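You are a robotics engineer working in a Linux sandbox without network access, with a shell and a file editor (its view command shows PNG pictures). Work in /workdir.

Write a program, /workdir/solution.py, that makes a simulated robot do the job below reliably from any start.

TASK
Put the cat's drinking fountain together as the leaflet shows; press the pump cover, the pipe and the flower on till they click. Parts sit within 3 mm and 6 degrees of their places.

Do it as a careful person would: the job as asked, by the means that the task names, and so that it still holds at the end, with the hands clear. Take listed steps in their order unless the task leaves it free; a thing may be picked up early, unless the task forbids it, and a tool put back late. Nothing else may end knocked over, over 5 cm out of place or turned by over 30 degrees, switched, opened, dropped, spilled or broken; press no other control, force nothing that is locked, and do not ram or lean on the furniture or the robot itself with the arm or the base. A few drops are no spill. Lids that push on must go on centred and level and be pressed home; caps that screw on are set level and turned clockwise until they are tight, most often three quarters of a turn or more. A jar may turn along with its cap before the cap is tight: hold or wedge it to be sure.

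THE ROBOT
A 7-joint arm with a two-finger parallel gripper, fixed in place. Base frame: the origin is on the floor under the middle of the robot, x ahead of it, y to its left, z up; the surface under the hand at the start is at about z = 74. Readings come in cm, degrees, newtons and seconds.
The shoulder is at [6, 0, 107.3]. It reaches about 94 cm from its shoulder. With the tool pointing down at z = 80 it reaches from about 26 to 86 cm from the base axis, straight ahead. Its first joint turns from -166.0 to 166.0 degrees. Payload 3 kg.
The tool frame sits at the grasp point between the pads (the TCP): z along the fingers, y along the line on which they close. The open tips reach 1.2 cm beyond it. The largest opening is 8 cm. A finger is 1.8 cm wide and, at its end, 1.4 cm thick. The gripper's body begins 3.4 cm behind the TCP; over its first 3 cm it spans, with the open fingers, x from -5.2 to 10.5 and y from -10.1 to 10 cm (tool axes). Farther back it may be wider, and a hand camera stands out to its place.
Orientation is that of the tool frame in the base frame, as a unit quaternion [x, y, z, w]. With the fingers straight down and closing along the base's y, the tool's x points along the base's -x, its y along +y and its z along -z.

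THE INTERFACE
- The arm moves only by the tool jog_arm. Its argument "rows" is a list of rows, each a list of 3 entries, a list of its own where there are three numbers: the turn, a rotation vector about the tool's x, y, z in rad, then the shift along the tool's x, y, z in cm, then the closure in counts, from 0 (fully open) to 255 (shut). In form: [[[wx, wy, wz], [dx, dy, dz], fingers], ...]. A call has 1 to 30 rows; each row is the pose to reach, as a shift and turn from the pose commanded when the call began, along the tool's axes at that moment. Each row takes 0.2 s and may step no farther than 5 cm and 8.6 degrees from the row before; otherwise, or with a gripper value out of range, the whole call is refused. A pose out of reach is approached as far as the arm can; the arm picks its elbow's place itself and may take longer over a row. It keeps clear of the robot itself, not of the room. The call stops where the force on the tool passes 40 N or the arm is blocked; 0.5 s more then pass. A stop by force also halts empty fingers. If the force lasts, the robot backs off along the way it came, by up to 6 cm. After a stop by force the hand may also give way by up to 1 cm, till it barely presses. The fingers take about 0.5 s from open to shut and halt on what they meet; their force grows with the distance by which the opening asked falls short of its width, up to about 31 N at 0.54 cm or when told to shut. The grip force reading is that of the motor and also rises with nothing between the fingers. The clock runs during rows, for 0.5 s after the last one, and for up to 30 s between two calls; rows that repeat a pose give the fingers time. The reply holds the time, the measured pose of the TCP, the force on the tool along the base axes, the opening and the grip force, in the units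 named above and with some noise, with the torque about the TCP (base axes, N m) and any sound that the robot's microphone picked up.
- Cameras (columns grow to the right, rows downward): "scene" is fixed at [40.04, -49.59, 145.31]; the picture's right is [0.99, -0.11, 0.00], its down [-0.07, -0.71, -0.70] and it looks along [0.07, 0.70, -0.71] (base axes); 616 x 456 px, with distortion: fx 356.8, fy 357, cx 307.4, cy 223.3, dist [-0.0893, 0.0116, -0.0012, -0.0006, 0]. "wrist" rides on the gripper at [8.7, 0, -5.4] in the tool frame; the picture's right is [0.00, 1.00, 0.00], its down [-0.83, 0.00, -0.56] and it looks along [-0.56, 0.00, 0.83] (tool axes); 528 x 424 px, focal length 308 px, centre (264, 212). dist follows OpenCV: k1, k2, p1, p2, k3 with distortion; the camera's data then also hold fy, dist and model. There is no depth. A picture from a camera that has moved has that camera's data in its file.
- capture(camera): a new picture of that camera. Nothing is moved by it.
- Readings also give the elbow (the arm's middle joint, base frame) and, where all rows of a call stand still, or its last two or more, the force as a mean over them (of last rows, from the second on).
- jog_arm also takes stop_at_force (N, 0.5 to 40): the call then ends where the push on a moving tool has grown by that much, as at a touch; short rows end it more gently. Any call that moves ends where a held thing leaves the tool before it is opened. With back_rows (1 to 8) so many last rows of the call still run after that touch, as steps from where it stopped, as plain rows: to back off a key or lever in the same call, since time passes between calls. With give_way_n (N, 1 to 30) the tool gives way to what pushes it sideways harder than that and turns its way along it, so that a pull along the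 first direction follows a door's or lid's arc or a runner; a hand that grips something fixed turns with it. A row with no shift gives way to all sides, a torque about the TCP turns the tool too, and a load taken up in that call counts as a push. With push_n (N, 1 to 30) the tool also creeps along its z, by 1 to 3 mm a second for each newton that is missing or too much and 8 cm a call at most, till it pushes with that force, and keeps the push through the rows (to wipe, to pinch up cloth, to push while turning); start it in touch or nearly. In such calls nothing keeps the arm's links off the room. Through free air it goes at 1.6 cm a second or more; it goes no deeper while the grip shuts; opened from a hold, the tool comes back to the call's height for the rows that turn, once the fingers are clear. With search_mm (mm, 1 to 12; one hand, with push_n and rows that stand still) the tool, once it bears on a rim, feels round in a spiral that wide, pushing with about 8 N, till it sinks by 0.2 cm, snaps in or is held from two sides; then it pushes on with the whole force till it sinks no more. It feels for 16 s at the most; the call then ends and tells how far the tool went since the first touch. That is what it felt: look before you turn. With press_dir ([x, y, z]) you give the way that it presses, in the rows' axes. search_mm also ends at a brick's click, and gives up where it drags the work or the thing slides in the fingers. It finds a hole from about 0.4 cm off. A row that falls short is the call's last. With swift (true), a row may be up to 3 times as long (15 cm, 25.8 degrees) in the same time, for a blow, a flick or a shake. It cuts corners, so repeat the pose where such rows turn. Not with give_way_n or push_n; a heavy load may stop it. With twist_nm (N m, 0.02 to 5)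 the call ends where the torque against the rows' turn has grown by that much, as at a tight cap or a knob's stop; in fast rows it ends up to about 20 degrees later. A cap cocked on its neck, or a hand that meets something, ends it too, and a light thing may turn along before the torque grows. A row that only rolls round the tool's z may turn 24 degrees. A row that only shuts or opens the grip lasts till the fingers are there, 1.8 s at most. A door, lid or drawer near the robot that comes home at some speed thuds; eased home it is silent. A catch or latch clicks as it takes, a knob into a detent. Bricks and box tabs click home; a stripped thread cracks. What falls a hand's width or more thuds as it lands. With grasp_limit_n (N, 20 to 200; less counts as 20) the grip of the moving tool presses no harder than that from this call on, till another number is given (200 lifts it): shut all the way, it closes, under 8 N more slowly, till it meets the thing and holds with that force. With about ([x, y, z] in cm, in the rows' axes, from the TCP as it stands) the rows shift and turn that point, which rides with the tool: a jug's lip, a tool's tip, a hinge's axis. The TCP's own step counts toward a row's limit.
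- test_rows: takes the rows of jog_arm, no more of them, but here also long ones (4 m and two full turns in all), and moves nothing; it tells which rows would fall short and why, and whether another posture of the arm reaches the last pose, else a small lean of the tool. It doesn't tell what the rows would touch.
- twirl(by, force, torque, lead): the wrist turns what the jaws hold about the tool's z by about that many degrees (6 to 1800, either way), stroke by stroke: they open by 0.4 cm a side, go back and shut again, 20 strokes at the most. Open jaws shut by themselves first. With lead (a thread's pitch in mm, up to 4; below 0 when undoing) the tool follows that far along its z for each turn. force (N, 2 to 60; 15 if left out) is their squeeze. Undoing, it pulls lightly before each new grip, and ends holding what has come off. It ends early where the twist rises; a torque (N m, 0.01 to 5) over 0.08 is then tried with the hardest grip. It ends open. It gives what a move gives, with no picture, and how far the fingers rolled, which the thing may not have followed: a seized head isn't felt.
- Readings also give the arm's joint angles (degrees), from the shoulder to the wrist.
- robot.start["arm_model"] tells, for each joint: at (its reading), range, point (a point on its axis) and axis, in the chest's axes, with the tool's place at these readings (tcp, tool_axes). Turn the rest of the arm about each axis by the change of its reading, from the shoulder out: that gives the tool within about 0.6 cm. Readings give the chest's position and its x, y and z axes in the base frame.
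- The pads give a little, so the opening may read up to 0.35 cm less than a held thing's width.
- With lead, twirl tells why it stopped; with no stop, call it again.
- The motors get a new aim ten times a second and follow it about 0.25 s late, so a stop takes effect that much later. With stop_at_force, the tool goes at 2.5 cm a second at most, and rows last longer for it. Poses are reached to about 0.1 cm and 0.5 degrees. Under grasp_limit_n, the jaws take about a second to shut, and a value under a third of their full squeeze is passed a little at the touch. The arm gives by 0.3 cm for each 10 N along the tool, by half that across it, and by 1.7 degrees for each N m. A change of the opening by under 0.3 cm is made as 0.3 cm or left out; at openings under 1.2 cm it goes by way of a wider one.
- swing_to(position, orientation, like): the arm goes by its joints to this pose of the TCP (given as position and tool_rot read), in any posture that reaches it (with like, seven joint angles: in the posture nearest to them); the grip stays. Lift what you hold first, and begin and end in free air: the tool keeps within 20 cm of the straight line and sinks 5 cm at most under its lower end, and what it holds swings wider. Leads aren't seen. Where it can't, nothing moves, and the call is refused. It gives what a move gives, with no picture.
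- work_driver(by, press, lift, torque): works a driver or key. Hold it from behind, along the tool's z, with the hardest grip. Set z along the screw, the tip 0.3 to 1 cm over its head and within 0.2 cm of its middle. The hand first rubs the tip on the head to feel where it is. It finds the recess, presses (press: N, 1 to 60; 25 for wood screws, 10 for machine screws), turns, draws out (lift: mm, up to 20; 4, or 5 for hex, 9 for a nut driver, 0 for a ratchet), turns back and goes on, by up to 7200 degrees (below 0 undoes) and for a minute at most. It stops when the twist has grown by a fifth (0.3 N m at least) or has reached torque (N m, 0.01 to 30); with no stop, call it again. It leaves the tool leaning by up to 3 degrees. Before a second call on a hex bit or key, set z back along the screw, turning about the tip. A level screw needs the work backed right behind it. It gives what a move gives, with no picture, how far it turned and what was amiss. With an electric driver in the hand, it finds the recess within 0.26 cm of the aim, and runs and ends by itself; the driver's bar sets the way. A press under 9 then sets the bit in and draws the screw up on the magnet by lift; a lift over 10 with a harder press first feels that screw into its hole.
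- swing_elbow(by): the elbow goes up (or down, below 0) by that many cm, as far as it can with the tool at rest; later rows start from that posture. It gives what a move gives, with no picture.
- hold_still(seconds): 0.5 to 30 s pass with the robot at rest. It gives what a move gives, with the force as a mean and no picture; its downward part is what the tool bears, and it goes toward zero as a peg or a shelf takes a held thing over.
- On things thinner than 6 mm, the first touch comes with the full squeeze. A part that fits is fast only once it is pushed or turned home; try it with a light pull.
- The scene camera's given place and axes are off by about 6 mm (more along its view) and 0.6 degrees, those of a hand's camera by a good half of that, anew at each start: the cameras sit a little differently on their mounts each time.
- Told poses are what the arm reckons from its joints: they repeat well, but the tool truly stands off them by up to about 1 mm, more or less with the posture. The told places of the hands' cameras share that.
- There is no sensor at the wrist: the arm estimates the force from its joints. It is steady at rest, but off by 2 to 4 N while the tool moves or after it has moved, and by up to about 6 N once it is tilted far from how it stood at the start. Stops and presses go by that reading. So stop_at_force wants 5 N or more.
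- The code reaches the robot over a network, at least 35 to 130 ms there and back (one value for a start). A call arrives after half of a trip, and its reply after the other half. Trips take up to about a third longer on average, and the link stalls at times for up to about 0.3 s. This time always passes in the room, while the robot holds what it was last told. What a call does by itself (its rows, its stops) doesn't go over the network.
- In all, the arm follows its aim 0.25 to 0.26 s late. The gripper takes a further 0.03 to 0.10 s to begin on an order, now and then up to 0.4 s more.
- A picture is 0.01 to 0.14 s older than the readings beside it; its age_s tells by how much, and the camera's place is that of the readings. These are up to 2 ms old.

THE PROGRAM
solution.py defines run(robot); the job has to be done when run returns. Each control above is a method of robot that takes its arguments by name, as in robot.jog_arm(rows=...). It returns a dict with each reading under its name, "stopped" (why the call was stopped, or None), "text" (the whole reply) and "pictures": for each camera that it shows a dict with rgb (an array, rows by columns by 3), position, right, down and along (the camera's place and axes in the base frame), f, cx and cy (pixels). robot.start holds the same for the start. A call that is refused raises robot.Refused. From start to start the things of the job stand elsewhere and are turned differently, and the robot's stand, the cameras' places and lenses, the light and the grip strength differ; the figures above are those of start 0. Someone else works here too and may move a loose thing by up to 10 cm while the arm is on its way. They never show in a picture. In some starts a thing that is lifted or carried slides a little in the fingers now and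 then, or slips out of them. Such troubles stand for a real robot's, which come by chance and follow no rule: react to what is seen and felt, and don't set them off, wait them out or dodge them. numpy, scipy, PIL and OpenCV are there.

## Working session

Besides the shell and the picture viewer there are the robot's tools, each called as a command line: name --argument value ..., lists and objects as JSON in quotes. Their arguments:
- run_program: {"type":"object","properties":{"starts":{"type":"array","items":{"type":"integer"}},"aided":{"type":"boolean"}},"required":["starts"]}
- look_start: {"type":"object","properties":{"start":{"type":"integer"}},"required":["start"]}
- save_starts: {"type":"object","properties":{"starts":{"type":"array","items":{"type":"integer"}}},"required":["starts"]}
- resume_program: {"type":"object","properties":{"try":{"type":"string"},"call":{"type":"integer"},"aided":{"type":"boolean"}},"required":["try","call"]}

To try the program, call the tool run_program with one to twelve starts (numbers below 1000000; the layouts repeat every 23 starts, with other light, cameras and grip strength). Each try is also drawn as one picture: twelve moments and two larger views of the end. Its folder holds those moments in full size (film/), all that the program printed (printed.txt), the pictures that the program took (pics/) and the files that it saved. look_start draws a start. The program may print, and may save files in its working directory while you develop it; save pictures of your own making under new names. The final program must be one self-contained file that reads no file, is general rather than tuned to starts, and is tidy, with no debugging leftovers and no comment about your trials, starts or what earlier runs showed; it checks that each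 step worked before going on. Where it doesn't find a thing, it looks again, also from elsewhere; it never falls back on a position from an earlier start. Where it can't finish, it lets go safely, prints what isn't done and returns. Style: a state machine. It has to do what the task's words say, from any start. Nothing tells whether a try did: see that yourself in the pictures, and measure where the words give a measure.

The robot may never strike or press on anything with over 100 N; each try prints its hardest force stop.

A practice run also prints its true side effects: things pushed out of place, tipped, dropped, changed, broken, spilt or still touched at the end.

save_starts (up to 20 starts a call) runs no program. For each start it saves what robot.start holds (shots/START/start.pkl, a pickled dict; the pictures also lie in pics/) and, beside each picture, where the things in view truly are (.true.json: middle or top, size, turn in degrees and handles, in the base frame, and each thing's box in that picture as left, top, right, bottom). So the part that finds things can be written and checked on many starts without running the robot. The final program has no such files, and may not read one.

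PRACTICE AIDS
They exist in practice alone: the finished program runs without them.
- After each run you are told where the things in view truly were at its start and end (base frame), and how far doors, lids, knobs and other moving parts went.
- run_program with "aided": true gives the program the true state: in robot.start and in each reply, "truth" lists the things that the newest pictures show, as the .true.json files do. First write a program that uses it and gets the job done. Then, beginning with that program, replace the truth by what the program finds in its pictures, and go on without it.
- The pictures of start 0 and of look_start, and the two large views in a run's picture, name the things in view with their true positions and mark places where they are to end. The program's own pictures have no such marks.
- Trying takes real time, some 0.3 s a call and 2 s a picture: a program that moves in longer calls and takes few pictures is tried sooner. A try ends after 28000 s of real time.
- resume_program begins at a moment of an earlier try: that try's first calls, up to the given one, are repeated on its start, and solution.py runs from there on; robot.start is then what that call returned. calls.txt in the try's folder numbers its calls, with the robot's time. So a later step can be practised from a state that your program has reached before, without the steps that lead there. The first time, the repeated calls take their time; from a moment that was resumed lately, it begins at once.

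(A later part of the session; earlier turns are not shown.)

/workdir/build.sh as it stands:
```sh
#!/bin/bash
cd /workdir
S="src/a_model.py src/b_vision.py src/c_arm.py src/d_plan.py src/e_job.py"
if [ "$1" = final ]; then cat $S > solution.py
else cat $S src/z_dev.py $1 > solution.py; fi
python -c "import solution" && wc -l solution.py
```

```bash
cd /workdir && ./build.sh && wc -l src/* solution.py && ls runs | tail -5 && tail -60 runs/027_start3/dev.txt
```

```text
2030 solution.py
   287 src/a_model.py
   484 src/b_vision.py
   359 src/c_arm.py
   171 src/d_plan.py
   641 src/e_job.py
    88 src/z_dev.py
  2030 solution.py
  4060 total
024_start8
024_start9
025_start10
026_start9
027_start3
  [20] on_grasp filter sup 0.88 d [-0.01 -0.01 -0.03] tilt 0.0 tool [ 0.16 -0.04  1.54] err [0.01 0.07 0.02] ttilt 0
  [23] fit_from filter sup 0.89 d [-0.01 -0.01 -0.06] tilt 0.7 tool [ 0.18 -0.    1.6 ] err [ 0.08  0.08 -0.02] ttilt 0
on_set_down filter 2 #23 t426 cpu9
  [26] fit_from filter sup 0.87 d [-0.02 -0.01 -0.06] tilt 0.7 tool [ 0.18 -0.    1.6 ] err [ 0.01  0.11 -0.01] ttilt 0
    #28 t434 {'stop_at_force': 6.0} [64.0, -50.03, 75.6] F[-1.5, -1.9, 1.6] gap 4.24 33.3 []
on_approach filter 2 #30 t437 cpu10
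  [32] on_find filter sup 0.94 d [-0.01 -0.07  0.  ] tilt 0.0 tool [ 0.01 -0.03 12.05] err [0.04 0.06 0.05] ttilt 0
on_grasp filter 2 #32 t439 cpu10 grasp [ 76.64 -40.77  76.05  50.04   0.     0.  ] n0
    #34 t443 {'stop_at_force': 8.0} [64.02, -50.0, 76.07] F[-1.9, -1.7, -0.8] gap 6.0 0.0 []
  [38] on_grasp filter sup 0.92 d [-0.01  0.01  0.01] tilt 0.0 tool [-0.02 -0.03  1.99] err [0.04 0.06 0.06] ttilt 0
  [41] fit_from filter sup 0.94 d [ 0.02 -0.01 -0.  ] tilt 0.6 tool [-0.04 -0.01  1.99] err [ 0.03  0.13 -0.04] ttilt 0
on_carry filter 2 #41 t450 cpu10
  [47] fit_from filter sup 0.87 d [ 0.04  0.01 -0.02] tilt 1.1 tool [-0.07 -0.01  2.02] err [ 0.05  0.14 -0.04] ttilt 1
  [47] basin_shift basin sup 0.74 d [-0.01 -0.05 -0.  ] tilt 0.0 tool [-4.55 -0.03 11.73] err [ 0.03  0.01 -0.  ] ttilt 0
on_insert filter 2 #47 t460 cpu10
    #49 t463 {'stop_at_force': 8.0} [56.78, -29.54, 84.51] F[-1.0, -0.6, 0.8] gap 4.23 32.9 []
  [50] fit_from filter sup 0.93 d [ 0.01 -0.01  0.01] tilt 1.1 tool [-0.06 -0.01  2.01] err [0.03 0.08 0.03] ttilt 0
    #54 t470 {'stop_at_force': 6.0} [56.85, -29.58, 82.1] F[-0.2, -1.2, 1.5] gap 4.23 33.0 ["stopped in row 14: the force on the tool changed by as much as was asked; the commanded pose now lies on the row's line, as far along as the tool got"]
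on_check filter 2 #56 t472 cpu10
  [59] basin_shift basin sup 0.73 d [-0.02  0.01 -0.  ] tilt 0.0 tool [ 3.53 -0.1  16.51] err [ 0.02  0.07 -0.  ] ttilt 0
  [59] at_home filter sup 0.53 d [ 0.07 -0.1   0.  ] tilt 0.0 tool [ 3.4  -4.66 10.49] err [ 0.07  0.09 -0.05] ttilt 1
on_next filter 2 #59 t478 cpu10
on_approach dish #59 t478 cpu10
  [61] on_find dish sup 1.00 d [-0.01 -0.03  0.  ] tilt 0.0 tool [ 0.02 -0.03 12.87] err [0.01 0.05 0.  ] ttilt 0
on_grasp dish #61 t482 cpu10 grasp [39.02  0.95 76.9   0.05  0.    0.  ] n0
    #63 t486 {'stop_at_force': 8.0} [44.97, 0.56, 76.91] F[-0.7, -0.5, 0.4] gap 4.6 0.0 []
  [67] on_grasp dish sup 1.00 d [-0.    0.04  0.02] tilt 0.0 tool [0.03 0.05 2.92] err [0.01 0.09 0.02] ttilt 0
  [70] fit_from dish sup 1.00 d [0.11 0.   0.03] tilt 0.1 tool [-0.08 -0.    2.89] err [ 0.    0.11 -0.01] ttilt 0
on_carry dish #70 t493 cpu10
  [74] fit_from dish sup 1.00 d [-0. -0. -0.] tilt 0.1 tool [-0.08 -0.    2.89] err [0.08 0.09 0.02] ttilt 0
on_insert dish #74 t502 cpu11
    #76 t504 {'stop_at_force': 8.0} [60.64, -27.08, 89.08] F[-1.6, -0.9, -1.0] gap 2.75 32.8 []
  [77] fit_from dish sup 1.00 d [-0. -0. -0.] tilt 0.5 tool [-0.08 -0.    2.89] err [ 0.06  0.05 -0.01] ttilt 0
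    #81 t514 {'stop_at_force': 6.0} [60.66, -27.11, 84.08] F[-1.1, -1.0, 1.0] gap 2.75 32.6 ["stopped in row 28: the force on the tool changed by as much as was asked; the commanded pose now lies on the row's line, as far along as the tool got"]
on_check dish #83 t517 cpu11
  [85] basin_shift dish sup 1.00 d [ 0.01 -0.04 -0.02] tilt 0.0 tool [3.42 0.06 9.26] err [ 0.07  0.13 -0.02] ttilt 0
  [85] at_home dish sup 1.00 d [-0.    0.   -0.02] tilt 0.0 tool [3.42 0.06 9.26] err [ 0.07  0.13 -0.02] ttilt 0
  [85] on_check pipe sup 0.94 d [-0.04  0.04  0.  ] tilt 0.0 tool [ 3.49  0.07 11.14] err [ 0.03  0.07 -0.02] ttilt 0
on_next dish #85 t518 cpu11
on_approach flower #85 t518 cpu11
  [87] on_find flower sup 0.92 d [ 0.27  0.11 -0.  ] tilt 0.0 tool [-0.25  0.31 12.05] err [ 0.04  0.03 -0.  ] ttilt 0
on_grasp flower #87 t522 cpu11 grasp [ 78.52 -50.6   76.05  -0.2    0.     0.  ] n0
    #89 t526 {'stop_at_force': 8.0} [55.86, -60.64, 76.09] F[-1.6, -2.3, 1.6] gap 6.34 0.0 []
  [92] on_grasp flower sup 0.80 d [ 0.02 -0.06 -0.07] tilt 0.0 tool [-0.04 -0.07  2.17] err [ 0.05 -0.03 -0.07] ttilt 0
  [95] fit_from flower sup 0.85 d [ 0.02 -0.02 -0.02] tilt 0.5 tool [-0.07  0.01  2.19] err [ 0.12 -0.01 -0.1 ] ttilt 0
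on_carry flower #95 t532 cpu11
  [99] fit_from flower sup 0.79 d [-0.01  0.01 -0.  ] tilt 0.5 tool [-0.07  0.    2.19] err [ 0.16  0.07 -0.09] ttilt 0
  [99] basin_shift dish sup 1.00 d [ 0.01 -0.02  0.01] tilt 0.1 tool [-0.12 -0.05  8.52] err [ 0.08  0.12 -0.02] ttilt 0
on_insert flower #99 t541 cpu11
    #101 t544 {'stop_at_force': 8.0} [60.67, -27.16, 88.33] F[-2.1, -0.2, 0.8] gap 4.63 33.1 []
  [102] fit_from flower sup 0.79 d [ 0.02 -0.02 -0.02] tilt 0.2 tool [-0.11 -0.01  2.21] err [ 0.17 -0.   -0.08] ttilt 0
    #106 t551 {'stop_at_force': 6.0} [60.73, -27.11, 86.58] F[0.1, -1.1, 1.4] gap 4.63 32.8 ["stopped in row 12: the force on the tool changed by as much as was asked; the commanded pose now lies on the row's line, as far along as the tool got"]
    #107 t553 {'push_n': 20} [60.88, -27.21, 86.43] F[-2.8, 0.2, 20.4] gap 4.63 32.8 ['heard: snap']
on_check flower #112 t559 cpu12
  [114] basin_shift dish sup 1.00 d [ 0.   -0.02  0.  ] tilt 0.0 tool [3.48 0.01 9.27] err [ 0.08  0.12 -0.02] ttilt 0
  [114] at_home flower sup 0.83 d [ 0.06 -0.01 -0.  ] tilt 0.0 tool [3.47 0.04 6.15] err [ 0.09  0.04 -0.  ] ttilt 0
on_next flower #114 t560 cpu12
on_finish flower #114 t560 cpu12
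The fountain is assembled.
corr [-0.    0.09  0.15] [ 0.4  -0.03  0.11] white [-0.02  0.04] [ 0.3  -0.38]
```

```bash
cd /workdir && cat src/a_model.py src/b_vision.py
```

```text
"""Assembles the cat fountain: pump, impeller, cover, foam ring, pipe, tray, filters, dish, flower.

Lengths are in cm, angles in degrees, forces in N. A part's pose is the middle of its foot and
its rotation; every measure of a part counts from that foot.
"""
from contextlib import suppress
from dataclasses import dataclass, field, replace
from enum import Enum, auto
from functools import cached_property, lru_cache
from itertools import chain, takewhile

import cv2
import numpy as np
from scipy.ndimage import binary_fill_holes, map_coordinates
from scipy.optimize import least_squares, linear_sum_assignment
from scipy.spatial.transform import Rotation as Rot

TABLE = 74.0
SHOULDER = np.array([6.0, 0.0, 107.3])
UP = np.array([0.0, 0.0, 1.0])


# ---------------------------------------------------------------- geometry

def turn(axis, degrees):
    return Rot.from_euler(axis, degrees, degrees=True)


def heading(degrees):
    a = np.radians(degrees)
    return np.stack([np.cos(a), np.sin(a), 0 * a], -1)


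def bearing(way):
    return float(np.degrees(np.arctan2(way[1], way[0])))


def unit(way):
    return way / (np.linalg.norm(way) + 1e-12)


def azimuth(point):
    return bearing(point - SHOULDER)


def radius(point):
    return apart(point, SHOULDER)


def apart(a, b):
    return float(np.hypot(a[0] - b[0], a[1] - b[1]))


def at_height(point, z):
    return np.array([point[0], point[1], z], float)


def wrap(degrees, period=360.0):
    return (degrees + period / 2) % period - period / 2


def circle(r, z, count, centre=(0.0, 0.0)):
    return r * heading(np.arange(count) * 360.0 / count) + [centre[0], centre[1], z]


@dataclass(frozen=True)
class Pose:
    p: np.ndarray
    rot: Rot = field(default_factory=Rot.identity)

    def __mul__(self, other):
        return Pose(self.apply(other.p), self.rot * other.rot)

    def apply(self, points):
        return np.asarray(points, float) @ self.rot.as_matrix().T + self.p

    def local(self, points):
        return (np.asarray(points, float) - self.p) @ self.rot.as_matrix()

    def inv(self):
        return Pose(self.local(np.zeros(3)), self.rot.inv())

    @property
    def axis(self):
        return self.rot.apply(UP)

    @property
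    def tilt(self):
        return float(np.degrees(np.arccos(np.clip(self.axis[2], -1, 1))))

    @property
    def yaw(self):
        return bearing(self.rot.apply([1.0, 0.0, 0.0]))

    def shifted(self, shift):
        return Pose(self.p + shift, self.rot)

    def turned_from(self, other):
        """The angle between this pose's axis and the other's."""
        return float(np.degrees(np.arccos(np.clip(self.axis @ other.axis, -1, 1))))


@dataclass(frozen=True)
class Tube:
    outer: float
    inner: float
    low: float
    high: float

    def distance(self, points):
        r = np.hypot(points[..., 0], points[..., 1])
        across = np.maximum(r - self.outer, self.inner - r) if self.inner else r - self.outer
        along = np.maximum(self.low - points[..., 2], points[..., 2] - self.high)
        return outside(np.stack([across, along], -1))

    def hides(self, points, eye, skin=0.03):
        ray = eye - points
        rise = np.where(np.abs(ray[:, 2]) < 1e-9, 1e-9, ray[:, 2])
        ends = (np.array([[self.low + skin], [self.high - skin]]) - points[:, 2]) / rise
        first, last = np.maximum(ends.min(0), 0), np.minimum(ends.max(0), 1)
        nearest = -(points[:, :2] * ray[:, :2]).sum(1) / ((ray[:, :2] ** 2).sum(1) + 1e-12)
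        r = [np.linalg.norm(points[:, :2] + t[:, None] * ray[:, :2], axis=1)
             for t in (first, last, np.clip(nearest, first, last))]
        return (first < last) & (r[2] < self.outer - skin) & (np.maximum(r[0], r[1]) > self.inner + skin)


@dataclass(frozen=True)
class Box:
    low: tuple
    high: tuple
    rot: Rot = field(default_factory=Rot.identity)

    def distance(self, points):
        points = points @ self.rot.as_matrix()
        return outside(np.maximum(self.low - points, points - self.high))

    def hides(self, points, eye, skin=0.03):
        start, ray = points @ self.rot.as_matrix(), (eye - points) @ self.rot.as_matrix()
        ray = np.where(np.abs(ray) < 1e-9, 1e-9, ray)
        a, b = (np.add(self.low, skin) - start) / ray, (np.subtract(self.high, skin) - start) / ray
        return np.maximum(np.minimum(a, b).max(1), 0) < np.minimum(np.maximum(a, b).min(1), 1)

    def edges(self, spacing):
        """Points along the twelve edges and the edges' directions."""
        points, ways = [], []
        for i in range(3):
            j, k = (i + 1) % 3, (i + 2) % 3
            count = max(1, round((self.high[i] - self.low[i]) / spacing))
            for a in (self.low[j], self.high[j]):
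                for b in (self.low[k], self.high[k]):
                    line = np.empty((count, 3))
                    line[:, i] = self.low[i] + (np.arange(count) + 0.5) / count * (self.high[i] - self.low[i])
                    line[:, j], line[:, k] = a, b
                    points.append(line)
                    ways.append(np.tile(np.eye(3)[i], (count, 1)))
        return self.rot.apply(np.vstack(points)), self.rot.apply(np.vstack(ways))


def outside(excess):
    """Signed distance to a solid, from how far a point lies beyond each pair of its faces."""
    return np.linalg.norm(np.maximum(excess, 0), axis=-1) + np.minimum(excess.max(-1), 0)


def skin(solids):
    """Points over the edges and walls of solids."""
    return np.vstack([s.edges(1.0)[0] if isinstance(s, Box) else
                      np.vstack([circle(s.outer, z, 4 * int(2 + s.outer))
                                 for z in np.linspace(s.low, s.high, 2 + int((s.high - s.low) / 1.5))])
                      for s in solids])


def hidden(points, eye, blockers):
    """Which points a (solids, pose) blocker hides from an eye."""
    covered = np.zeros(len(points), bool)
    for solids, pose in blockers:
        local_points, local_eye = pose.local(points), pose.local(eye)
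        for solid in solids:
            covered |= solid.hides(local_points, local_eye)
    return covered


# ---------------------------------------------------------------- what the things look like

@dataclass(frozen=True)
class Shape:
    solids: tuple          # Tubes and Boxes that make up the thing
    rims: tuple = ()       # (r, z): circles that show as edges
    petals: tuple = ()     # (r, z, swell): rims that swell and shrink once in each period
    walls: tuple = ()      # (r, low, high): round walls whose outline shows
    blades: tuple = ()     # Boxes whose edges show
    dots: tuple = ()       # printed holes, as points
    period: float = 0.0    # the turn after which it looks the same; 0 for a round thing
    patches: tuple = ()    # (r, z, arc facing the camera, colour, lightness against the table or None)
    surround: tuple = ()   # (r, z near, z far): the outline round which the table shows
    deck: float = 0.0      # the height of a flat top on which other things can lie
    rests: tuple = (0,)    # the tilts at which it can rest, upright first
    steady: float = 5.0    # from up to this tilt it settles upright

    @cached_property
    def points(self):
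        return skin(self.solids)

    @cached_property
    def middle(self):
        return self.points[:, 2].max() / 2 * UP

    @cached_property
    def size(self):
        return float(np.linalg.norm(self.points - self.middle, axis=1).max())

    def foot_height(self, tilts):
        """How high its foot is over what it touches when it is tilted so far."""
        tilts = np.radians(tilts)[..., None]
        return (np.hypot(*self.points[:, :2].T) * np.sin(tilts) - self.points[:, 2] * np.cos(tilts)).max(-1)

    def resting(self, place, tilt=0.0, yaw=0.0):
        """Its pose when it rests with its middle over a place and its head towards yaw."""
        rot = Rot.from_euler('ZY', [yaw, tilt], degrees=True)
        return Pose(at_height(place - rot.apply(self.middle), place[2] + self.foot_height(tilt)), rot)


VANES = tuple(Box((-1.05, -0.08, 2.2), (1.05, 0.08, 3.2), turn('z', a)) for a in (0, 60, 120))
WELL_OFFSET = 4.6
STAND_TOP = 0.6
CARD = Box((-21.0, 0.0, -0.2), (21.0, 29.7, 0.0), turn('x', 63.1))

SHAPES = {
    'basin': Shape(
        (Tube(8.99, 8.38, 0, 7.7), Tube(8.89, 8.48, 7.7, 7.8), Tube(8.9, 0, 0, 0.6), Tube(8.9, 7.79, 0, 5.62),
         Tube(2.3, 1.9, 0.6, 1.4)),
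        rims=((8.99, 7.7), (8.38, 7.7)),
        patches=((8.3, 7.8, 360, 'blue', None), (7.0, 7.8, 360, 'blue', None)),
        surround=(9.9, 0, 7.8), deck=0.6),
    'pump': Shape(
        (Tube(1.78, 0.72, 0.92, 2.83), Tube(1.72, 0, 0, 0.92), Tube(1.2, 0.72, 2.83, 3.15)),
        rims=((1.78, 2.83), (1.72, 0.04), (0.72, 3.15), (1.2, 3.15), (1.78, 0.92)), walls=((1.77, 0.5, 2.8),),
        patches=((1.4, 2.8, 360, 'plain', -0.7), (0.4, 3.1, 360, 'plain', -1.5), (1.7, 0.8, 120, 'plain', -0.8)),
        surround=(2.2, 0, 2.9), rests=(0, 90, 180), steady=12.0),
    'impeller': Shape(
        (Tube(0.65, 0, 0, 1.9), Tube(0.28, 0, 1.9, 3.2)) + VANES,
        rims=((0.65, 0.0),), walls=((0.65, 0, 1.9),), blades=VANES, period=60.0,
        patches=((0.3, 3.0, 360, 'yellow', None), (0.6, 2.8, 360, 'yellow', None), (0.3, 0.4, 120, 'any', -0.8)),
        surround=(1.45, 0.3, 3.0), rests=(0, 80, 180), steady=4.0),
    'cover': Shape(
        (Tube(1.8, 0, 0, 1.82), Tube(1.7, 0, 1.82, 1.9), Tube(0.48, 0, 1.9, 3.09)),
        rims=((1.8, 1.82), (1.81, 0.02), (0.27, 3.09)), walls=((1.8, 0, 1.82), (0.48, 1.9, 3.0)),
        patches=((1.4, 1.9, 360, 'plain', 0.1), (0.8, 1.9, 360, 'plain', 0.1), (1.7, 0.6, 120, 'plain', -0.15)),
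        surround=(2.2, 0, 2.0), rests=(0, 90, 137), steady=12.0),
    'ring': Shape(
        (Tube(2.8, 1.87, 0.14, 2.02), Tube(2.55, 2.1, 0, 2.2)),
        rims=((2.8, 2.02), (1.87, 2.02), (2.81, 0.14), (1.87, 0.12)), walls=((2.8, 0.1, 2.0),),
        patches=((2.3, 2.2, 360, 'blue', None), (2.6, 0.8, 120, 'blue', None)),
        surround=(3.1, 0, 2.2), rests=(0, 90), steady=15.0),
    'pipe': Shape(
        (Tube(0.8, 0.53, 0, 6.16),),
        rims=((0.8, 6.16), (0.52, 6.13), (0.81, 0.03), (0.52, 0.03)), walls=((0.8, 0, 6.2),),
        patches=((0.4, 0.8, 120, 'plain', 0.3), (0.4, 2.5, 120, 'plain', 0.45), (0.4, 4.4, 120, 'plain', 0.45)),
        surround=(1.2, 0, 6.2), rests=(0, 90), steady=2.5),
    'tray': Shape(
        (Tube(8.27, 7.85, 0, 1.2), Tube(8.27, 0.85, 0, 0.4), Tube(1.38, 0.85, 0, 2.0)),
        rims=((8.27, 1.2), (8.27, 0.0), (0.85, 2.0)), period=180.0,
        dots=(np.delete(circle(7.0, 0.41, 24), [0, 12], 0),
              circle(1.2, 0.41, 8, (WELL_OFFSET, 0)), circle(1.2, 0.41, 8, (-WELL_OFFSET, 0))),
        patches=((7.8, 1.2, 360, 'plain', 0.5), (5.5, 0.4, 360, 'plain', 0.55), (2.5, 0.4, 360, 'plain', 0.55)),
        surround=(8.65, 0, 1.2), deck=0.4),
    'filter': Shape(
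        (Tube(2.19, 0, 0.07, 1.39), Tube(2.05, 0, 0, 1.5)),
        rims=((2.19, 1.39), (2.19, 0.07)), walls=((2.19, 0, 1.4),),
        patches=((1.75, 1.5, 360, 'plain', -0.2), (1.1, 1.5, 360, 'plain', -0.1), (2.1, 0.6, 120, 'plain', -0.85)),
        surround=(2.55, 0, 1.5), rests=(0, 90), steady=15.0),
    'dish': Shape(
        (Tube(8.9, 0.9, 0.5, 0.9), Tube(8.9, 8.5, 0.5, 1.4), Tube(1.5, 0.9, 0, 2.8)),
        rims=((8.9, 1.4),), period=18.0, dots=(circle(7.4, 0.9, 20),),
        patches=((8.4, 1.0, 360, 'plain', None), (5.5, 0.9, 360, 'plain', None), (3.0, 0.9, 360, 'plain', None)),
        surround=(9.4, 0.4, 1.4), deck=0.9),
    'flower': Shape(
        (Tube(1.2, 0.83, 0, 1.5), Tube(1.9, 0, 1.5, 1.66), Tube(2.5, 1.9, 1.5, 1.78), Tube(1.15, 0, 1.66, 2.08),
         Tube(0.85, 0, 2.08, 2.4)),
        rims=((0.26, 2.4), (1.15, 1.68), (1.16, 2.08), (1.2, 0.0)), petals=((2.5, 1.78, 0.2),), period=60.0,
        patches=((0.7, 2.3, 360, 'yellow', None), (1.8, 1.7, 360, 'plain', 0.55)),
        surround=(2.9, 1.0, 1.7), rests=(0, 48), steady=8.0),
    'stand': Shape(
        (Box((-6.0, -2.5, 0.0), (6.0, 2.5, STAND_TOP)), Box((-5.2, -1.6, 1.0), (5.2, 1.6, 2.2))), deck=STAND_TOP),
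    'leaflet': Shape(
        (replace(CARD, low=(-21.0, 0.0, -1.0)), Box((-14.0, 7.0, 0.0), (14.0, 19.3, 13.0))),
        blades=(CARD,), period=360.0),
}


# ---------------------------------------------------------------- pictures

HUES = {'plain': (0.0, 0.0), 'blue': (-0.36, 0.22), 'yellow': (0.22, -0.95), 'green': (-0.2, -0.22)}


def log_colour(rgb):
    """Lightness and two colour ratios, none of which a change of exposure distorts."""
    v = np.log(cv2.GaussianBlur(rgb.astype(np.float32), (0, 0), 0.7) + 8)
    return np.dstack([v.mean(2), v[..., 0] - v[..., 1], v[..., 2] - v[..., 1]])


def pick(image, uv):
    """Values of an image at points; outside of it they are NaN."""
    flat = uv.reshape(-1, 2)
    return map_coordinates(image, [flat[:, 1], flat[:, 0]], order=1, cval=np.nan).reshape(uv.shape[:-1])


def finger_solids(gap):
    """Both fingers in the tool frame."""
    half = gap / 2
    return tuple(Box(*np.sort([[-width, side * (half + near), top], [width, side * (half + far), tip]], 0))
                 for side in (-1, 1)
                 for width, near, far, top, tip in ((1.05, -0.1, 1.6, -1.2, 1.35), (1.15, 0.2, 2.7, -3.6, -1.0)))


@dataclass
class View:
    """A picture of the wrist camera, with the poses of the camera and the tool."""
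    rgb: np.ndarray
    camera: Pose
    focal: float
    centre: np.ndarray
    tool: Pose
    gap: float
    white: np.ndarray = None
    table_hue: np.ndarray = None
    before: 'View' = None    # an earlier picture from the same place
    squash: float = 1.0      # narrows the model of a thing that the fingers squeeze

    def project(self, points):
        q = self.camera.local(points)
        return q[..., :2] / np.maximum(q[..., 2:], 1e-3) * self.focal * [self.squash, 1] + self.centre

    def on_level(self, uv, z):
        rays = self.camera.rot.apply(np.c_[(uv - self.centre) / self.focal, np.ones(len(uv))])
        return self.camera.p + rays * ((z - self.camera.p[2]) / np.minimum(rays[:, 2], -1e-3))[:, None]

    def inside(self, uv, border=0):
        return np.all((uv >= border) & (uv <= np.subtract(self.rgb.shape[1::-1], 1 + border)), -1)

    def shows(self, points, blockers=(), border=3):
        """Which points lie in the picture, hidden neither by a finger nor by a (solids, pose) blocker."""
        covered = hidden(points, self.camera.p, [(finger_solids(self.gap), self.tool), *blockers])
        return self.inside(self.project(points), border) & ~covered

    @cached_property
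    def colours(self):
        """For each colour, how much each pixel is of it; 'light' is the lightness against the table."""
        colour = log_colour(self.rgb)
        hue = colour[..., 1:] - self.white
        far = {name: ((hue - h) ** 2).sum(2) for name, h in {**HUES, 'table': self.table_hue}.items()}
        least = np.minimum.reduce(list(far.values()))
        weight = {name: np.exp((least - d) / 0.03) for name, d in far.items()}
        total = sum(weight.values())
< truncated lines 354-491 >
...e.edges(spacing)
        points.append(edge_points)
        ways.append(edge_ways)
    points, ways = np.vstack(points), np.vstack(ways)
    seen = view.shows(pose.apply(points), [(shape.solids, pose), *blockers], border=5)
    points, ways = points[seen], ways[seen]
    along = view.project(pose.apply(points + 0.01 * ways)) - view.project(pose.apply(points))
    along /= np.linalg.norm(along, axis=1, keepdims=True) + 1e-12
    return points, along[:, ::-1] * [1, -1]


def best_shift(view, shape, pose, shifts, blockers):
    """Of the given shifts of a thing, the one that lays its outline on the most edges: (score, pose)."""
    points, normals = outline(view, shape, pose, blockers)
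    if len(points) < 8:
        return 0.0, pose
    strength = view.edge_strength(view.project(pose.apply(points)[:, None] + shifts), normals)
    score = (strength / (strength + 0.04)).mean(0)
    return float(score.max()), pose.shifted(shifts[score.argmax()])


def edge_matches(view, shape, pose, blockers, reach):
    """Model points, the edges found beside them, normals and weights."""
    points, normals = outline(view, shape, pose, blockers)
    if not len(points):
        return points, normals, normals, np.zeros(0)
    uv = view.project(pose.apply(points))
    steps = np.arange(-reach - 1, reach + 1.5)
    strength = view.edge_strength(uv[:, None] + steps[:, None] * normals[:, None], normals)
    before, here, after = strength[:, :-2], strength[:, 1:-1], strength[:, 2:]
    peaks = np.where((here >= before) & (here > after), here, 0)
    best = (np.arange(len(uv)), (peaks / (1 + (steps[1:-1] / reach) ** 2)).argmax(1))
    bend = np.minimum(before[best] - 2 * here[best] + after[best], -1e-6)
    offset = steps[1:-1][best[1]] + np.clip((before[best] - after[best]) / (2 * bend), -0.5, 0.5)
    return points, uv + offset[:, None] * normals, normals, peaks[best] ** 2 / (peaks[best] ** 2 + 0.03 ** 2)


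def dot_pairs(view, shape, pose, blockers, reach):
    """The model's dots that have a dark dot within reach (cm), those dots, and how many should show."""
    points = np.vstack(shape.dots)
    points = points[view.shows(pose.apply(points + 0.1 * UP), [(shape.solids, pose), *blockers])]
    if not len(points) or not len(view.dark_dots):
        return points[:0], np.zeros((0, 2)), len(points)
    world = pose.apply(points)
    gaps = np.linalg.norm(view.project(world)[:, None] - view.dark_dots, axis=2)
    near = gaps.min(1) < reach * view.focal / np.linalg.norm(world - view.camera.p, axis=1)
    return points[near], view.dark_dots[gaps.argmin(1)[near]], len(points)


def dot_matches(view, shape, pose, blockers, reach):
    points, found, _ = dot_pairs(view, shape, pose, blockers, reach)
    normals = np.tile(np.eye(2), (len(points), 1))
    return np.repeat(points, 2, 0), np.repeat(found, 2, 0), normals, np.full(len(normals), 12.0)


def align_dots(view, shape, pose, spread):
    """The shift and turn of a thing that lays the most of its dots on dark dots."""
    model = np.vstack(shape.dots)
    eye = pose.local(view.camera.p)
    rays = np.c_[(view.dark_dots - view.centre) / view.focal, np.ones(len(view.dark_dots))]
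    rays = (pose.rot.inv() * view.camera.rot).apply(rays).reshape(-1, 3)
    seen = (eye + rays * ((model[0, 2] - eye[2]) / np.minimum(rays[:, 2], -1e-3))[:, None])[:, :2]
    cells = int(2 * spread / 0.15) + 3
    best = (0.0, pose)
    for yaw in np.arange(0, shape.period, 1.0):
        shifts = (seen[:, None] - turn('z', yaw).apply(model)[:, :2]).reshape(-1, 2)
        votes, xs, ys = np.histogram2d(*shifts.T, cells, [[-0.075 * cells, 0.075 * cells]] * 2)
        votes = cv2.GaussianBlur(votes, (3, 3), 0.9, borderType=cv2.BORDER_CONSTANT)
        i, j = np.unravel_index(votes.argmax(), votes.shape)
        if votes[i, j] > best[0]:
            best = (votes[i, j], pose * Pose(np.array([xs[i] + 0.075, ys[j] + 0.075, 0.0]), turn('z', yaw)))
    return best[1]


FLAT = (1.0, 0.001, 0.001)   # how free a fit is: across (cm), in height (cm), in tilt (degrees)
FREE = (1.0, 1.0, 20.0)


@dataclass
class Fit:
    pose: Pose
    support: float   # the share of the expected edges or dots that the pictures bear out


def measure(views, shape, guess, freedom=FLAT, spread=0.4, blockers=(), plane=np.eye(3)[:2]):
    """Fits a thing's pose to pictures, from a guess that is off by at most spread in a plane."""
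    pose = guess
    if shape.dots:
        pose = align_dots(views[0], shape, guess, spread)
    elif spread:
        steps = np.arange(-spread, spread + 1e-6, max(0.05, spread / 14))
        shifts = np.stack(np.meshgrid(steps, steps), -1).reshape(-1, 2) @ plane
        turns = np.arange(0, shape.period, 5.0) if 0 < shape.period < 360 else [0.0]
        pose = max((best_shift(views[0], shape, Pose(guess.p, guess.rot * turn('z', a)), shifts, blockers)
                    for a in turns), key=lambda found: found[0])[1]
    start = pose
    across, height, tilt = freedom
    swivel = 20.0 if 10 < guess.tilt < 170 else 0.001
    sigma = np.r_[across, across, height, np.radians([tilt, tilt, swivel, 20.0 if shape.period else 0.001])]

    def moved(x):
        rot = Rot.from_rotvec(x[3:6]) * start.rot * Rot.from_rotvec(x[6] * UP)
        return Pose(start.apply(shape.middle) + x[:3] - rot.apply(shape.middle), rot)

    def errors(x, matches):
        now = moved(x)
        return np.concatenate([((v.project(now.apply(points)) - found) * normals).sum(1)
                               for v, (points, found, normals, _) in zip(views, matches)])

    x = np.zeros(7)
    for reach in (5, 4, 3, 2, 2):
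        if shape.dots:
            matches = [dot_matches(v, shape, pose, blockers, 0.08 * reach) for v in views]
        else:
            matches = [edge_matches(v, shape, pose, blockers, reach) for v in views]
        weights = np.concatenate([m[3] for m in matches])
        if len(weights) < 8:
            return Fit(guess, 0.0)
        slope = np.stack([(errors(x + 1e-4 * e, matches) - errors(x, matches)) / 1e-4 for e in np.eye(7)], 1)
        for _ in range(3):
            error = errors(x, matches)
            w = weights / (1 + (error / (0.35 * reach)) ** 2)
            x = x - np.linalg.solve(slope.T @ (w[:, None] * slope) + np.diag(sigma ** -2),
                                    slope.T @ (w * error) + x / sigma ** 2)
        pose = moved(x)
    if shape.dots:
        pairs = [dot_pairs(v, shape, pose, blockers, 0.08) for v in views]
        return Fit(pose, sum(len(p[0]) for p in pairs) / max(8, sum(p[2] for p in pairs)))
    return Fit(pose, float(np.mean((np.abs(errors(x, matches)) < 1.3) * weights)))


# ---------------------------------------------------------------- taking stock of the table

def find_leaflet(views):
    """The pose of the middle of the card's lower edge, or None."""
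    edge, rise = np.linspace(-20, 20, 21), np.linspace(1, 13, 9)
    sides = [np.c_[0 * rise + side, rise, 0 * rise] for side in (-20.2, 20.2, -22.0, 22.0)]
    card = CARD.rot.apply(np.vstack([np.c_[edge, 0 * edge + 1, 0 * edge], *sides[:2]]))
    around = np.vstack([np.c_[edge, 0 * edge - 1, 0 * edge], CARD.rot.apply(np.vstack(sides[2:]))])

    def best(places):
        score = np.zeros(len(places))
        along, back = heading(places[:, 2])[:, None], heading(places[:, 2] + 90)[:, None]
        for points, sign in ((card, -1), (around, 1)):
            world = (places * [1, 1, 0] + TABLE * UP)[:, None] + points[:, :1] * along + points[:, 1:2] * back
            seen = np.array([pick(v.colours['table'], v.project(world + points[:, 2:] * UP)) for v in views])
            score += sign * (np.nansum(seen - 0.5, 0) / np.maximum(np.isfinite(seen).sum(0), 1)).mean(1)
        return places[score.argmax()], score.max()

    def grid(*axes):
        return np.stack(np.meshgrid(*axes), -1).reshape(-1, 3)

    r, angle, skew = grid(np.arange(56, 98, 1.2), np.arange(-66, 76, 1.5), np.arange(-27, 28, 3.0)).T
    place, _ = best(np.c_[(r[:, None] * heading(angle) + SHOULDER)[:, :2], angle - 90 + skew])
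    place, score = best(place + grid(np.arange(-3, 3.1, 0.5), np.arange(-3, 3.1, 0.5), np.arange(-4, 4.1)))
    if score < 0.45:
        return None
    return measure(views, SHAPES['leaflet'], Pose(at_height(place, TABLE), turn('z', place[2])), spread=0).pose


def find_table(views, things, margin=8.0):
    """Points of the table top within the arm's reach and well inside its edges."""
    corner = np.array([0.0, -100.0, TABLE])
    plan = corner + np.dstack(np.meshgrid(np.arange(110.0), np.arange(200.0), [0.0]))
    seen = np.array([pick(np.where(v.fingers, np.nan, v.is_wood), v.project(plan)) for v in views])
    wood = np.nansum(seen - 0.5, 0) > 0
    top = cv2.morphologyEx(wood.astype(np.uint8), cv2.MORPH_OPEN, cv2.getStructuringElement(cv2.MORPH_ELLIPSE, (9, 9)))
    under = np.vstack([circle(8.0, 0.0, 12, p) for p in things]) - corner
    cv2.fillConvexPoly(top, cv2.convexHull(np.round(under[:, :2]).astype(np.int32)), 1)
    labels = cv2.connectedComponents(top)[1]
    top = binary_fill_holes(labels == labels[tuple(under.mean(0)[1::-1].astype(int))])
    inside = cv2.distanceTransform(top.astype(np.uint8), cv2.DIST_L2, 5) > margin
    return [p for p in plan[::2, ::2][inside[::2, ::2]] if 38 < radius(p) < 77]


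def find_stand(views, near):
    """The pose of the green stand that is near a point, or None."""
    points = np.vstack([v.on_level(np.argwhere(v.colours['green'] > 0.8)[:, ::-1] * 1.0, TABLE + STAND_TOP)
                        for v in views])[:, :2]
    points = np.unique(np.round(points / 0.3), axis=0) * 0.3
    for reach in (11.0, 7.0):
        points = points[np.hypot(*(points - near[:2]).T) < reach]
        if len(points) < 50:
            return None
        near = points.mean(0)
    way = np.linalg.svd(points - near, full_matrices=False)[2][0]
    return Pose(at_height(near, TABLE), turn('z', bearing(way)))


@lru_cache(maxsize=None)
def from_afar(kind):
    """A thing's shape without the dots, which show only from close by."""
    shape = SHAPES[kind]
    return replace(shape, dots=(), period=0.0) if shape.dots else shape


def sightings(views, kind, z=TABLE):
    """Upright things of a kind that the pictures show, as (score, pose), best first."""
    shape, found = from_afar(kind), []
    spotted = sorted(((*c, i) for i, v in enumerate(views) for c in candidates(v, kind, z)), key=lambda c: -c[0])
    for score, foot, i in spotted[:6]:
        if score > 0.15:
            fit = measure(views[i:i + 1], shape, Pose(foot), spread=1.5 if shape.surround[0] > 5 else 0.5)
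            found.append((fit.support * np.sqrt(score), fit.pose))
    return sorted(found, key=lambda f: -f[0])


# ---------------------------------------------------------------- finding a part that may have tumbled

class Patch:
    """A square of a picture round a place, with the evidence of each pixel for an unknown thing."""
    HALF = 36

    def __init__(self, view, centre, reach, blockers):
        self.view = view
        self.cell = reach / self.HALF
        steps = np.arange(-self.HALF, self.HALF + 1) * self.cell * view.focal / view.camera.local(centre)[2]
        self.pixels = view.project(centre) + np.stack(np.meshgrid(steps, steps), -1)
        self.ground = view.on_level(self.pixels.reshape(-1, 2), TABLE)
        known = self.cover(blockers)
        free = cv2.dilate(known, np.ones((3, 3))) == 0
        lit = np.clip(2 * pick(view.colours['light'], self.pixels) + 1.7, 0.5, 1)
        foreign = np.nan_to_num(1 - 2 * lit * pick(view.colours['ground'], self.pixels))
        self.evidence = np.where(free, foreign, np.nan_to_num(pick(view.novelty, self.pixels))).astype(np.float32)

    def cover(self, blockers):
        return hidden(self.ground, self.view.camera.p, blockers).reshape(self.pixels.shape[:2]).astype(np.float32)

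    def match(self, shape, pose):
        """The shift of a thing that covers the most evidence: (score, pose)."""
        scores = cv2.filter2D(self.evidence, -1, self.cover([(shape.solids, pose)]), borderType=cv2.BORDER_CONSTANT)
        best = np.unravel_index(scores.argmax(), scores.shape)
        ends = self.view.on_level(np.array([self.pixels[self.HALF, self.HALF], self.pixels[best]]),
                                  pose.apply(shape.middle)[2])
        return float(scores.max()), pose.shifted(ends[1] - ends[0])

    def overlap(self, shape, pose):
        """How well a thing's silhouette agrees with the evidence, 0 to 1."""
        cover = self.cover([(shape.solids, pose)])
        band = cv2.dilate(cover, np.ones((2 * round(0.7 / self.cell) + 1,) * 2)) - cv2.dilate(cover, np.ones((3, 3)))
        thing, table = np.maximum(self.evidence, 0), np.maximum(-self.evidence, 0)
        right = (cover * thing).sum() + 20
        return float(right / (right + (cover * table).sum() + (band * thing).sum()))


def confirm(view, shape, guess, spread, blockers):
    """Measures a resting thing; the support counts its silhouette as well as its edges."""
    fit = measure([view], shape, guess, spread=spread, blockers=blockers)
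    centre = fit.pose.apply(shape.middle)
    if not view.shows(centre[None], border=0)[0]:
        return Fit(guess, 0.0)
    return Fit(fit.pose, fit.support * Patch(view, centre, 1.2 * shape.size + 1, blockers).overlap(shape, fit.pose))


def recognise(view, shape, place, blockers):
    """The best fit of a thing that rests near a place, whichever way up."""
    patch = Patch(view, shape.resting(place).apply(shape.middle), 1.2 * shape.size + 1.5, blockers)
    guesses = []
    for tilt in shape.rests:
        yaws = range(0, 360, 15) if tilt % 180 else [0]
        matches = sorted((patch.match(shape, shape.resting(place, tilt, yaw)) for yaw in yaws), key=lambda m: -m[0])
        guesses += [pose for _, pose in matches[:6]]
    return max((confirm(view, shape, guess, 0.5 if shape.size < 5 else 1.5, blockers) for guess in guesses),
               key=lambda fit: fit.support)


def strays(view, shape, blockers, level):
    """The places on a level at which something of about a thing's size shows that no known thing explains."""
    pixels = np.stack(np.meshgrid(np.arange(0.0, view.rgb.shape[1], 2), np.arange(0.0, view.rgb.shape[0], 2)), -1)
    ground = view.on_level(pixels.reshape(-1, 2), TABLE)
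    known = hidden(ground, view.camera.p, blockers).reshape(pixels.shape[:2]).astype(np.uint8)
    mask = np.where(cv2.dilate(known, np.ones((5, 5))), view.novelty[::2, ::2] > 0,
                    view.colours['ground'][::2, ::2] < 0.5)
    count, labels = cv2.connectedComponents(cv2.morphologyEx(mask.astype(np.uint8), cv2.MORPH_OPEN, np.ones((3, 3))))
    places = []
    for i in range(1, count):
        middle = view.on_level(pixels[labels == i].mean(0)[None], level + min(1.2, shape.middle[2]))[0]
        area = (labels == i).sum() * (2 * view.camera.local(middle)[2] / view.focal) ** 2
        if radius(middle) < 100 and 0.15 < area / shape.size ** 2 < 6:
            places.append(middle)
    return places
```

```bash
cd /workdir && sed -n 60,210p src/b_vision.py
```

```text
        """For each colour, how much each pixel is of it; 'light' is the lightness against the table."""
        colour = log_colour(self.rgb)
        hue = colour[..., 1:] - self.white
        far = {name: ((hue - h) ** 2).sum(2) for name, h in {**HUES, 'table': self.table_hue}.items()}
        least = np.minimum.reduce(list(far.values()))
        weight = {name: np.exp((least - d) / 0.03) for name, d in far.items()}
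        total = sum(weight.values())
        maps = {name: (w / total).astype(np.float32) for name, w in weight.items()}
        wood = maps['table'] > 0.5
        maps['light'] = colour[..., 0] - np.median(colour[..., 0][wood] if wood.mean() > 0.03 else colour[..., 0])
        maps['any'] = np.ones_like(maps['light'])
        maps['ground'] = maps['table'] + maps['green']
        return {name: np.where(self.fingers, np.float32('nan'), m) for name, m in maps.items()}

    @cached_property
    def novelty(self):
        """For each pixel, from -1 where it is as it was before to 1 where it has changed; 0 with no earlier picture."""
        if self.before is None:
            return np.zeros(self.rgb.shape[:2], np.float32)
        height, width = self.rgb.shape[:2]
        corners = np.float32([[0, 0], [width, 0], [0, height / 2], [width, height / 2]])
        earlier = self.before.project(self.on_level(corners, TABLE + 3)).astype(np.float32)
        then = cv2.warpPerspective(log_colour(self.before.rgb), cv2.getPerspectiveTransform(earlier, corners),
                                   (width, height), borderMode=cv2.BORDER_REPLICATE)
        now = log_colour(self.rgb)
        now -= np.median(now - then, (0, 1))
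        beyond = np.maximum(now - cv2.dilate(then, np.ones((3, 3))), cv2.erode(then, np.ones((3, 3))) - now)
        return np.clip(beyond.max(2) / 0.05 - 1, -1, 1)

    @cached_property
    def is_wood(self):
        return np.linalg.norm(log_colour(self.rgb)[..., 1:] - self.white - self.table_hue, axis=2) < 0.17

    @cached_property
    def fingers(self):
        mask = np.zeros(self.rgb.shape[:2], np.uint8)
        for box in finger_solids(self.gap):
            corners = self.project(self.tool.apply(box.edges(0.2)[0]))
            cv2.fillConvexPoly(mask, cv2.convexHull(np.round(corners).astype(np.int32)), 1)
        return mask > 0

    @cached_property
    def slopes(self):
        smooth = cv2.GaussianBlur(self.rgb.astype(np.float32), (0, 0), 0.9)
        level = cv2.GaussianBlur(smooth.mean(2), (0, 0), 3.0)[..., None] + 25
        return [cv2.Sobel(smooth, cv2.CV_32F, dx, 1 - dx, ksize=1) / (2 * level) for dx in (1, 0)]

    def edge_strength(self, uv, normals):
        """Contrast across the given directions; uv is points by samples by 2."""
        uv = uv.astype(np.float32)
        gx, gy = (cv2.remap(g, uv[..., 0], uv[..., 1], cv2.INTER_LINEAR) for g in self.slopes)
        across = gx * normals[:, None, :1] + gy * normals[:, None, 1:]
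        along = gy * normals[:, None, :1] - gx * normals[:, None, 1:]
        return np.maximum(np.linalg.norm(across, axis=2) - np.linalg.norm(along, axis=2), 0)

    @cached_property
    def dark_dots(self):
        grey = cv2.cvtColor(self.rgb, cv2.COLOR_RGB2GRAY).astype(np.float32)
        paper = cv2.morphologyEx(grey, cv2.MORPH_CLOSE, cv2.getStructuringElement(cv2.MORPH_ELLIPSE, (25, 25)))
        depth = (paper - grey) / (paper + 1)
        count, labels, stats, _ = cv2.connectedComponentsWithStats((depth > 0.38).astype(np.uint8))
        found = []
        for i in range(1, count):
            x, y, w, h, area = stats[i]
            whole = x > 1 and y > 1 and x + w < grey.shape[1] - 1 and y + h < grey.shape[0] - 1
            if whole and 3 < area < 480 and area > 0.5 * w * h and max(w, h) < 3 * min(w, h):
                window = np.s_[y - 1:y + h + 1, x - 1:x + w + 1]
                near = cv2.dilate((labels[window] == i).astype(np.uint8), np.ones((3, 3)))
                m = cv2.moments(np.maximum(depth[window] - 0.18, 0) * near)
                found.append([x - 1 + m['m10'] / m['m00'], y - 1 + m['m01'] / m['m00']])
        return np.array(found).reshape(-1, 2)


# ---------------------------------------------------------------- finding things by their colours

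def likeness(view, shape, feet):
    """How well an upright thing at each of these places would explain the picture, 0 to 1."""
    away = feet[:, :2] - view.camera.p[:2]
    away = np.degrees(np.arctan2(away[:, 1], away[:, 0]))[:, None]

    def sample(colour, r, z, angles):
        uv = view.project(feet[:, None] + r * heading(away + angles) + np.multiply.outer(z, UP))
        return pick(view.colours[colour], uv)

    score = np.ones(len(feet))
    for r, z, arc, colour, light in shape.patches:
        angles = 180 + arc * ((np.arange(14) + 0.5) / 14 - 0.5)
        score *= np.nan_to_num(sample(colour, r, z, angles), nan=0.5).mean(1)
        if light is not None:
            seen = np.nan_to_num(sample('light', r, z, angles), nan=light).mean(1)
            score *= 1 / (1 + ((seen - light) / (0.45 + 0.25 * abs(light))) ** 4)
    r, near, far = shape.surround
    angles = np.arange(20) * 18.0
    heights = near + (far - near) * np.clip(0.5 + np.cos(np.radians(angles)), 0, 1)
    return score * np.nan_to_num(sample('ground', r, heights, angles), nan=0.5).mean(1) ** 2


def candidates(view, kind, z):
    """The likeliest places of an upright thing whose foot is at height z, as (score, foot), best first."""
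    shape = SHAPES[kind]
    r, height, _, colour, _ = shape.patches[0]
    size = shape.surround[0]
    step = 6 if size > 5 else 2
    mask = cv2.dilate((view.colours[colour] > 0.5).astype(np.uint8), np.ones((5, 5)))
    if kind == 'ring':
        mask = cv2.morphologyEx(mask, cv2.MORPH_CLOSE, np.ones((91, 91)))
    feet = view.on_level(np.argwhere(mask[::step, ::step])[:, ::-1] * float(step), z + height)
    cell = 0.5 if size > 5 else 0.25
    feet = np.unique(np.round(feet[np.hypot(*(feet - SHOULDER)[:, :2].T) < 100, :2] / cell), axis=0) * cell
    feet = np.c_[feet, np.full(len(feet), z)]
    scores = likeness(view, shape, feet) if len(feet) else np.zeros(0)
    found = []
    while len(found) < 4 and scores.max(initial=0) > 0.08:
        foot = feet[scores.argmax()]
        if view.shows(foot[None] + height * UP)[0]:
            found.append((float(scores.max()), foot))
        scores[np.hypot(*(feet - foot)[:, :2].T) < 1.5 * size] = 0
    return found


# ---------------------------------------------------------------- measuring things by edges and dots

def outline(view, shape, pose, blockers):
    """The edge points of a thing that the picture shows, in the thing's frame, and their normals in the picture."""
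    eye = pose.local(view.camera.p)
    spacing = 4 * np.linalg.norm(eye) / view.focal
    points, ways = [], []
    for r, z in shape.rims:
        spokes = circle(1.0, 0.0, int(np.clip(2 * np.pi * r / spacing, 20, 160)))
        points.append(r * spokes + z * UP)
        ways.append(np.cross(UP, spokes))
    for r, z, swell in shape.petals:
        angles = np.arange(0.0, 360.0, 5.0)
        curve = (r + swell * np.cos(2 * np.pi * angles / shape.period))[:, None] * heading(angles) + z * UP
        points.append(curve)
        ways.append(np.roll(curve, -1, 0) - np.roll(curve, 1, 0))
    for r, low, high in shape.walls:
        if np.hypot(*eye[:2]) > 1.05 * r:
            heights = np.linspace(low, high, int(np.clip((high - low) / spacing, 4, 40)))[1:-1]
            for side in (-1, 1):
                angle = bearing(eye) + side * np.degrees(np.arccos(r / np.hypot(*eye[:2])))
                points.append(r * heading(angle) + heights[:, None] * UP)
                ways.append(np.tile(UP, (len(heights), 1)))
    for blade in shape.blades:
        edge_points, edge_ways = blade.edges(spacing)
        points.append(edge_points)
        ways.append(edge_ways)
    points, ways = np.vstack(points), np.vstack(ways)
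    seen = view.shows(pose.apply(points), [(shape.solids, pose), *blockers], border=5)
    points, ways = points[seen], ways[seen]
    along = view.project(pose.apply(points + 0.01 * ways)) - view.project(pose.apply(points))
```

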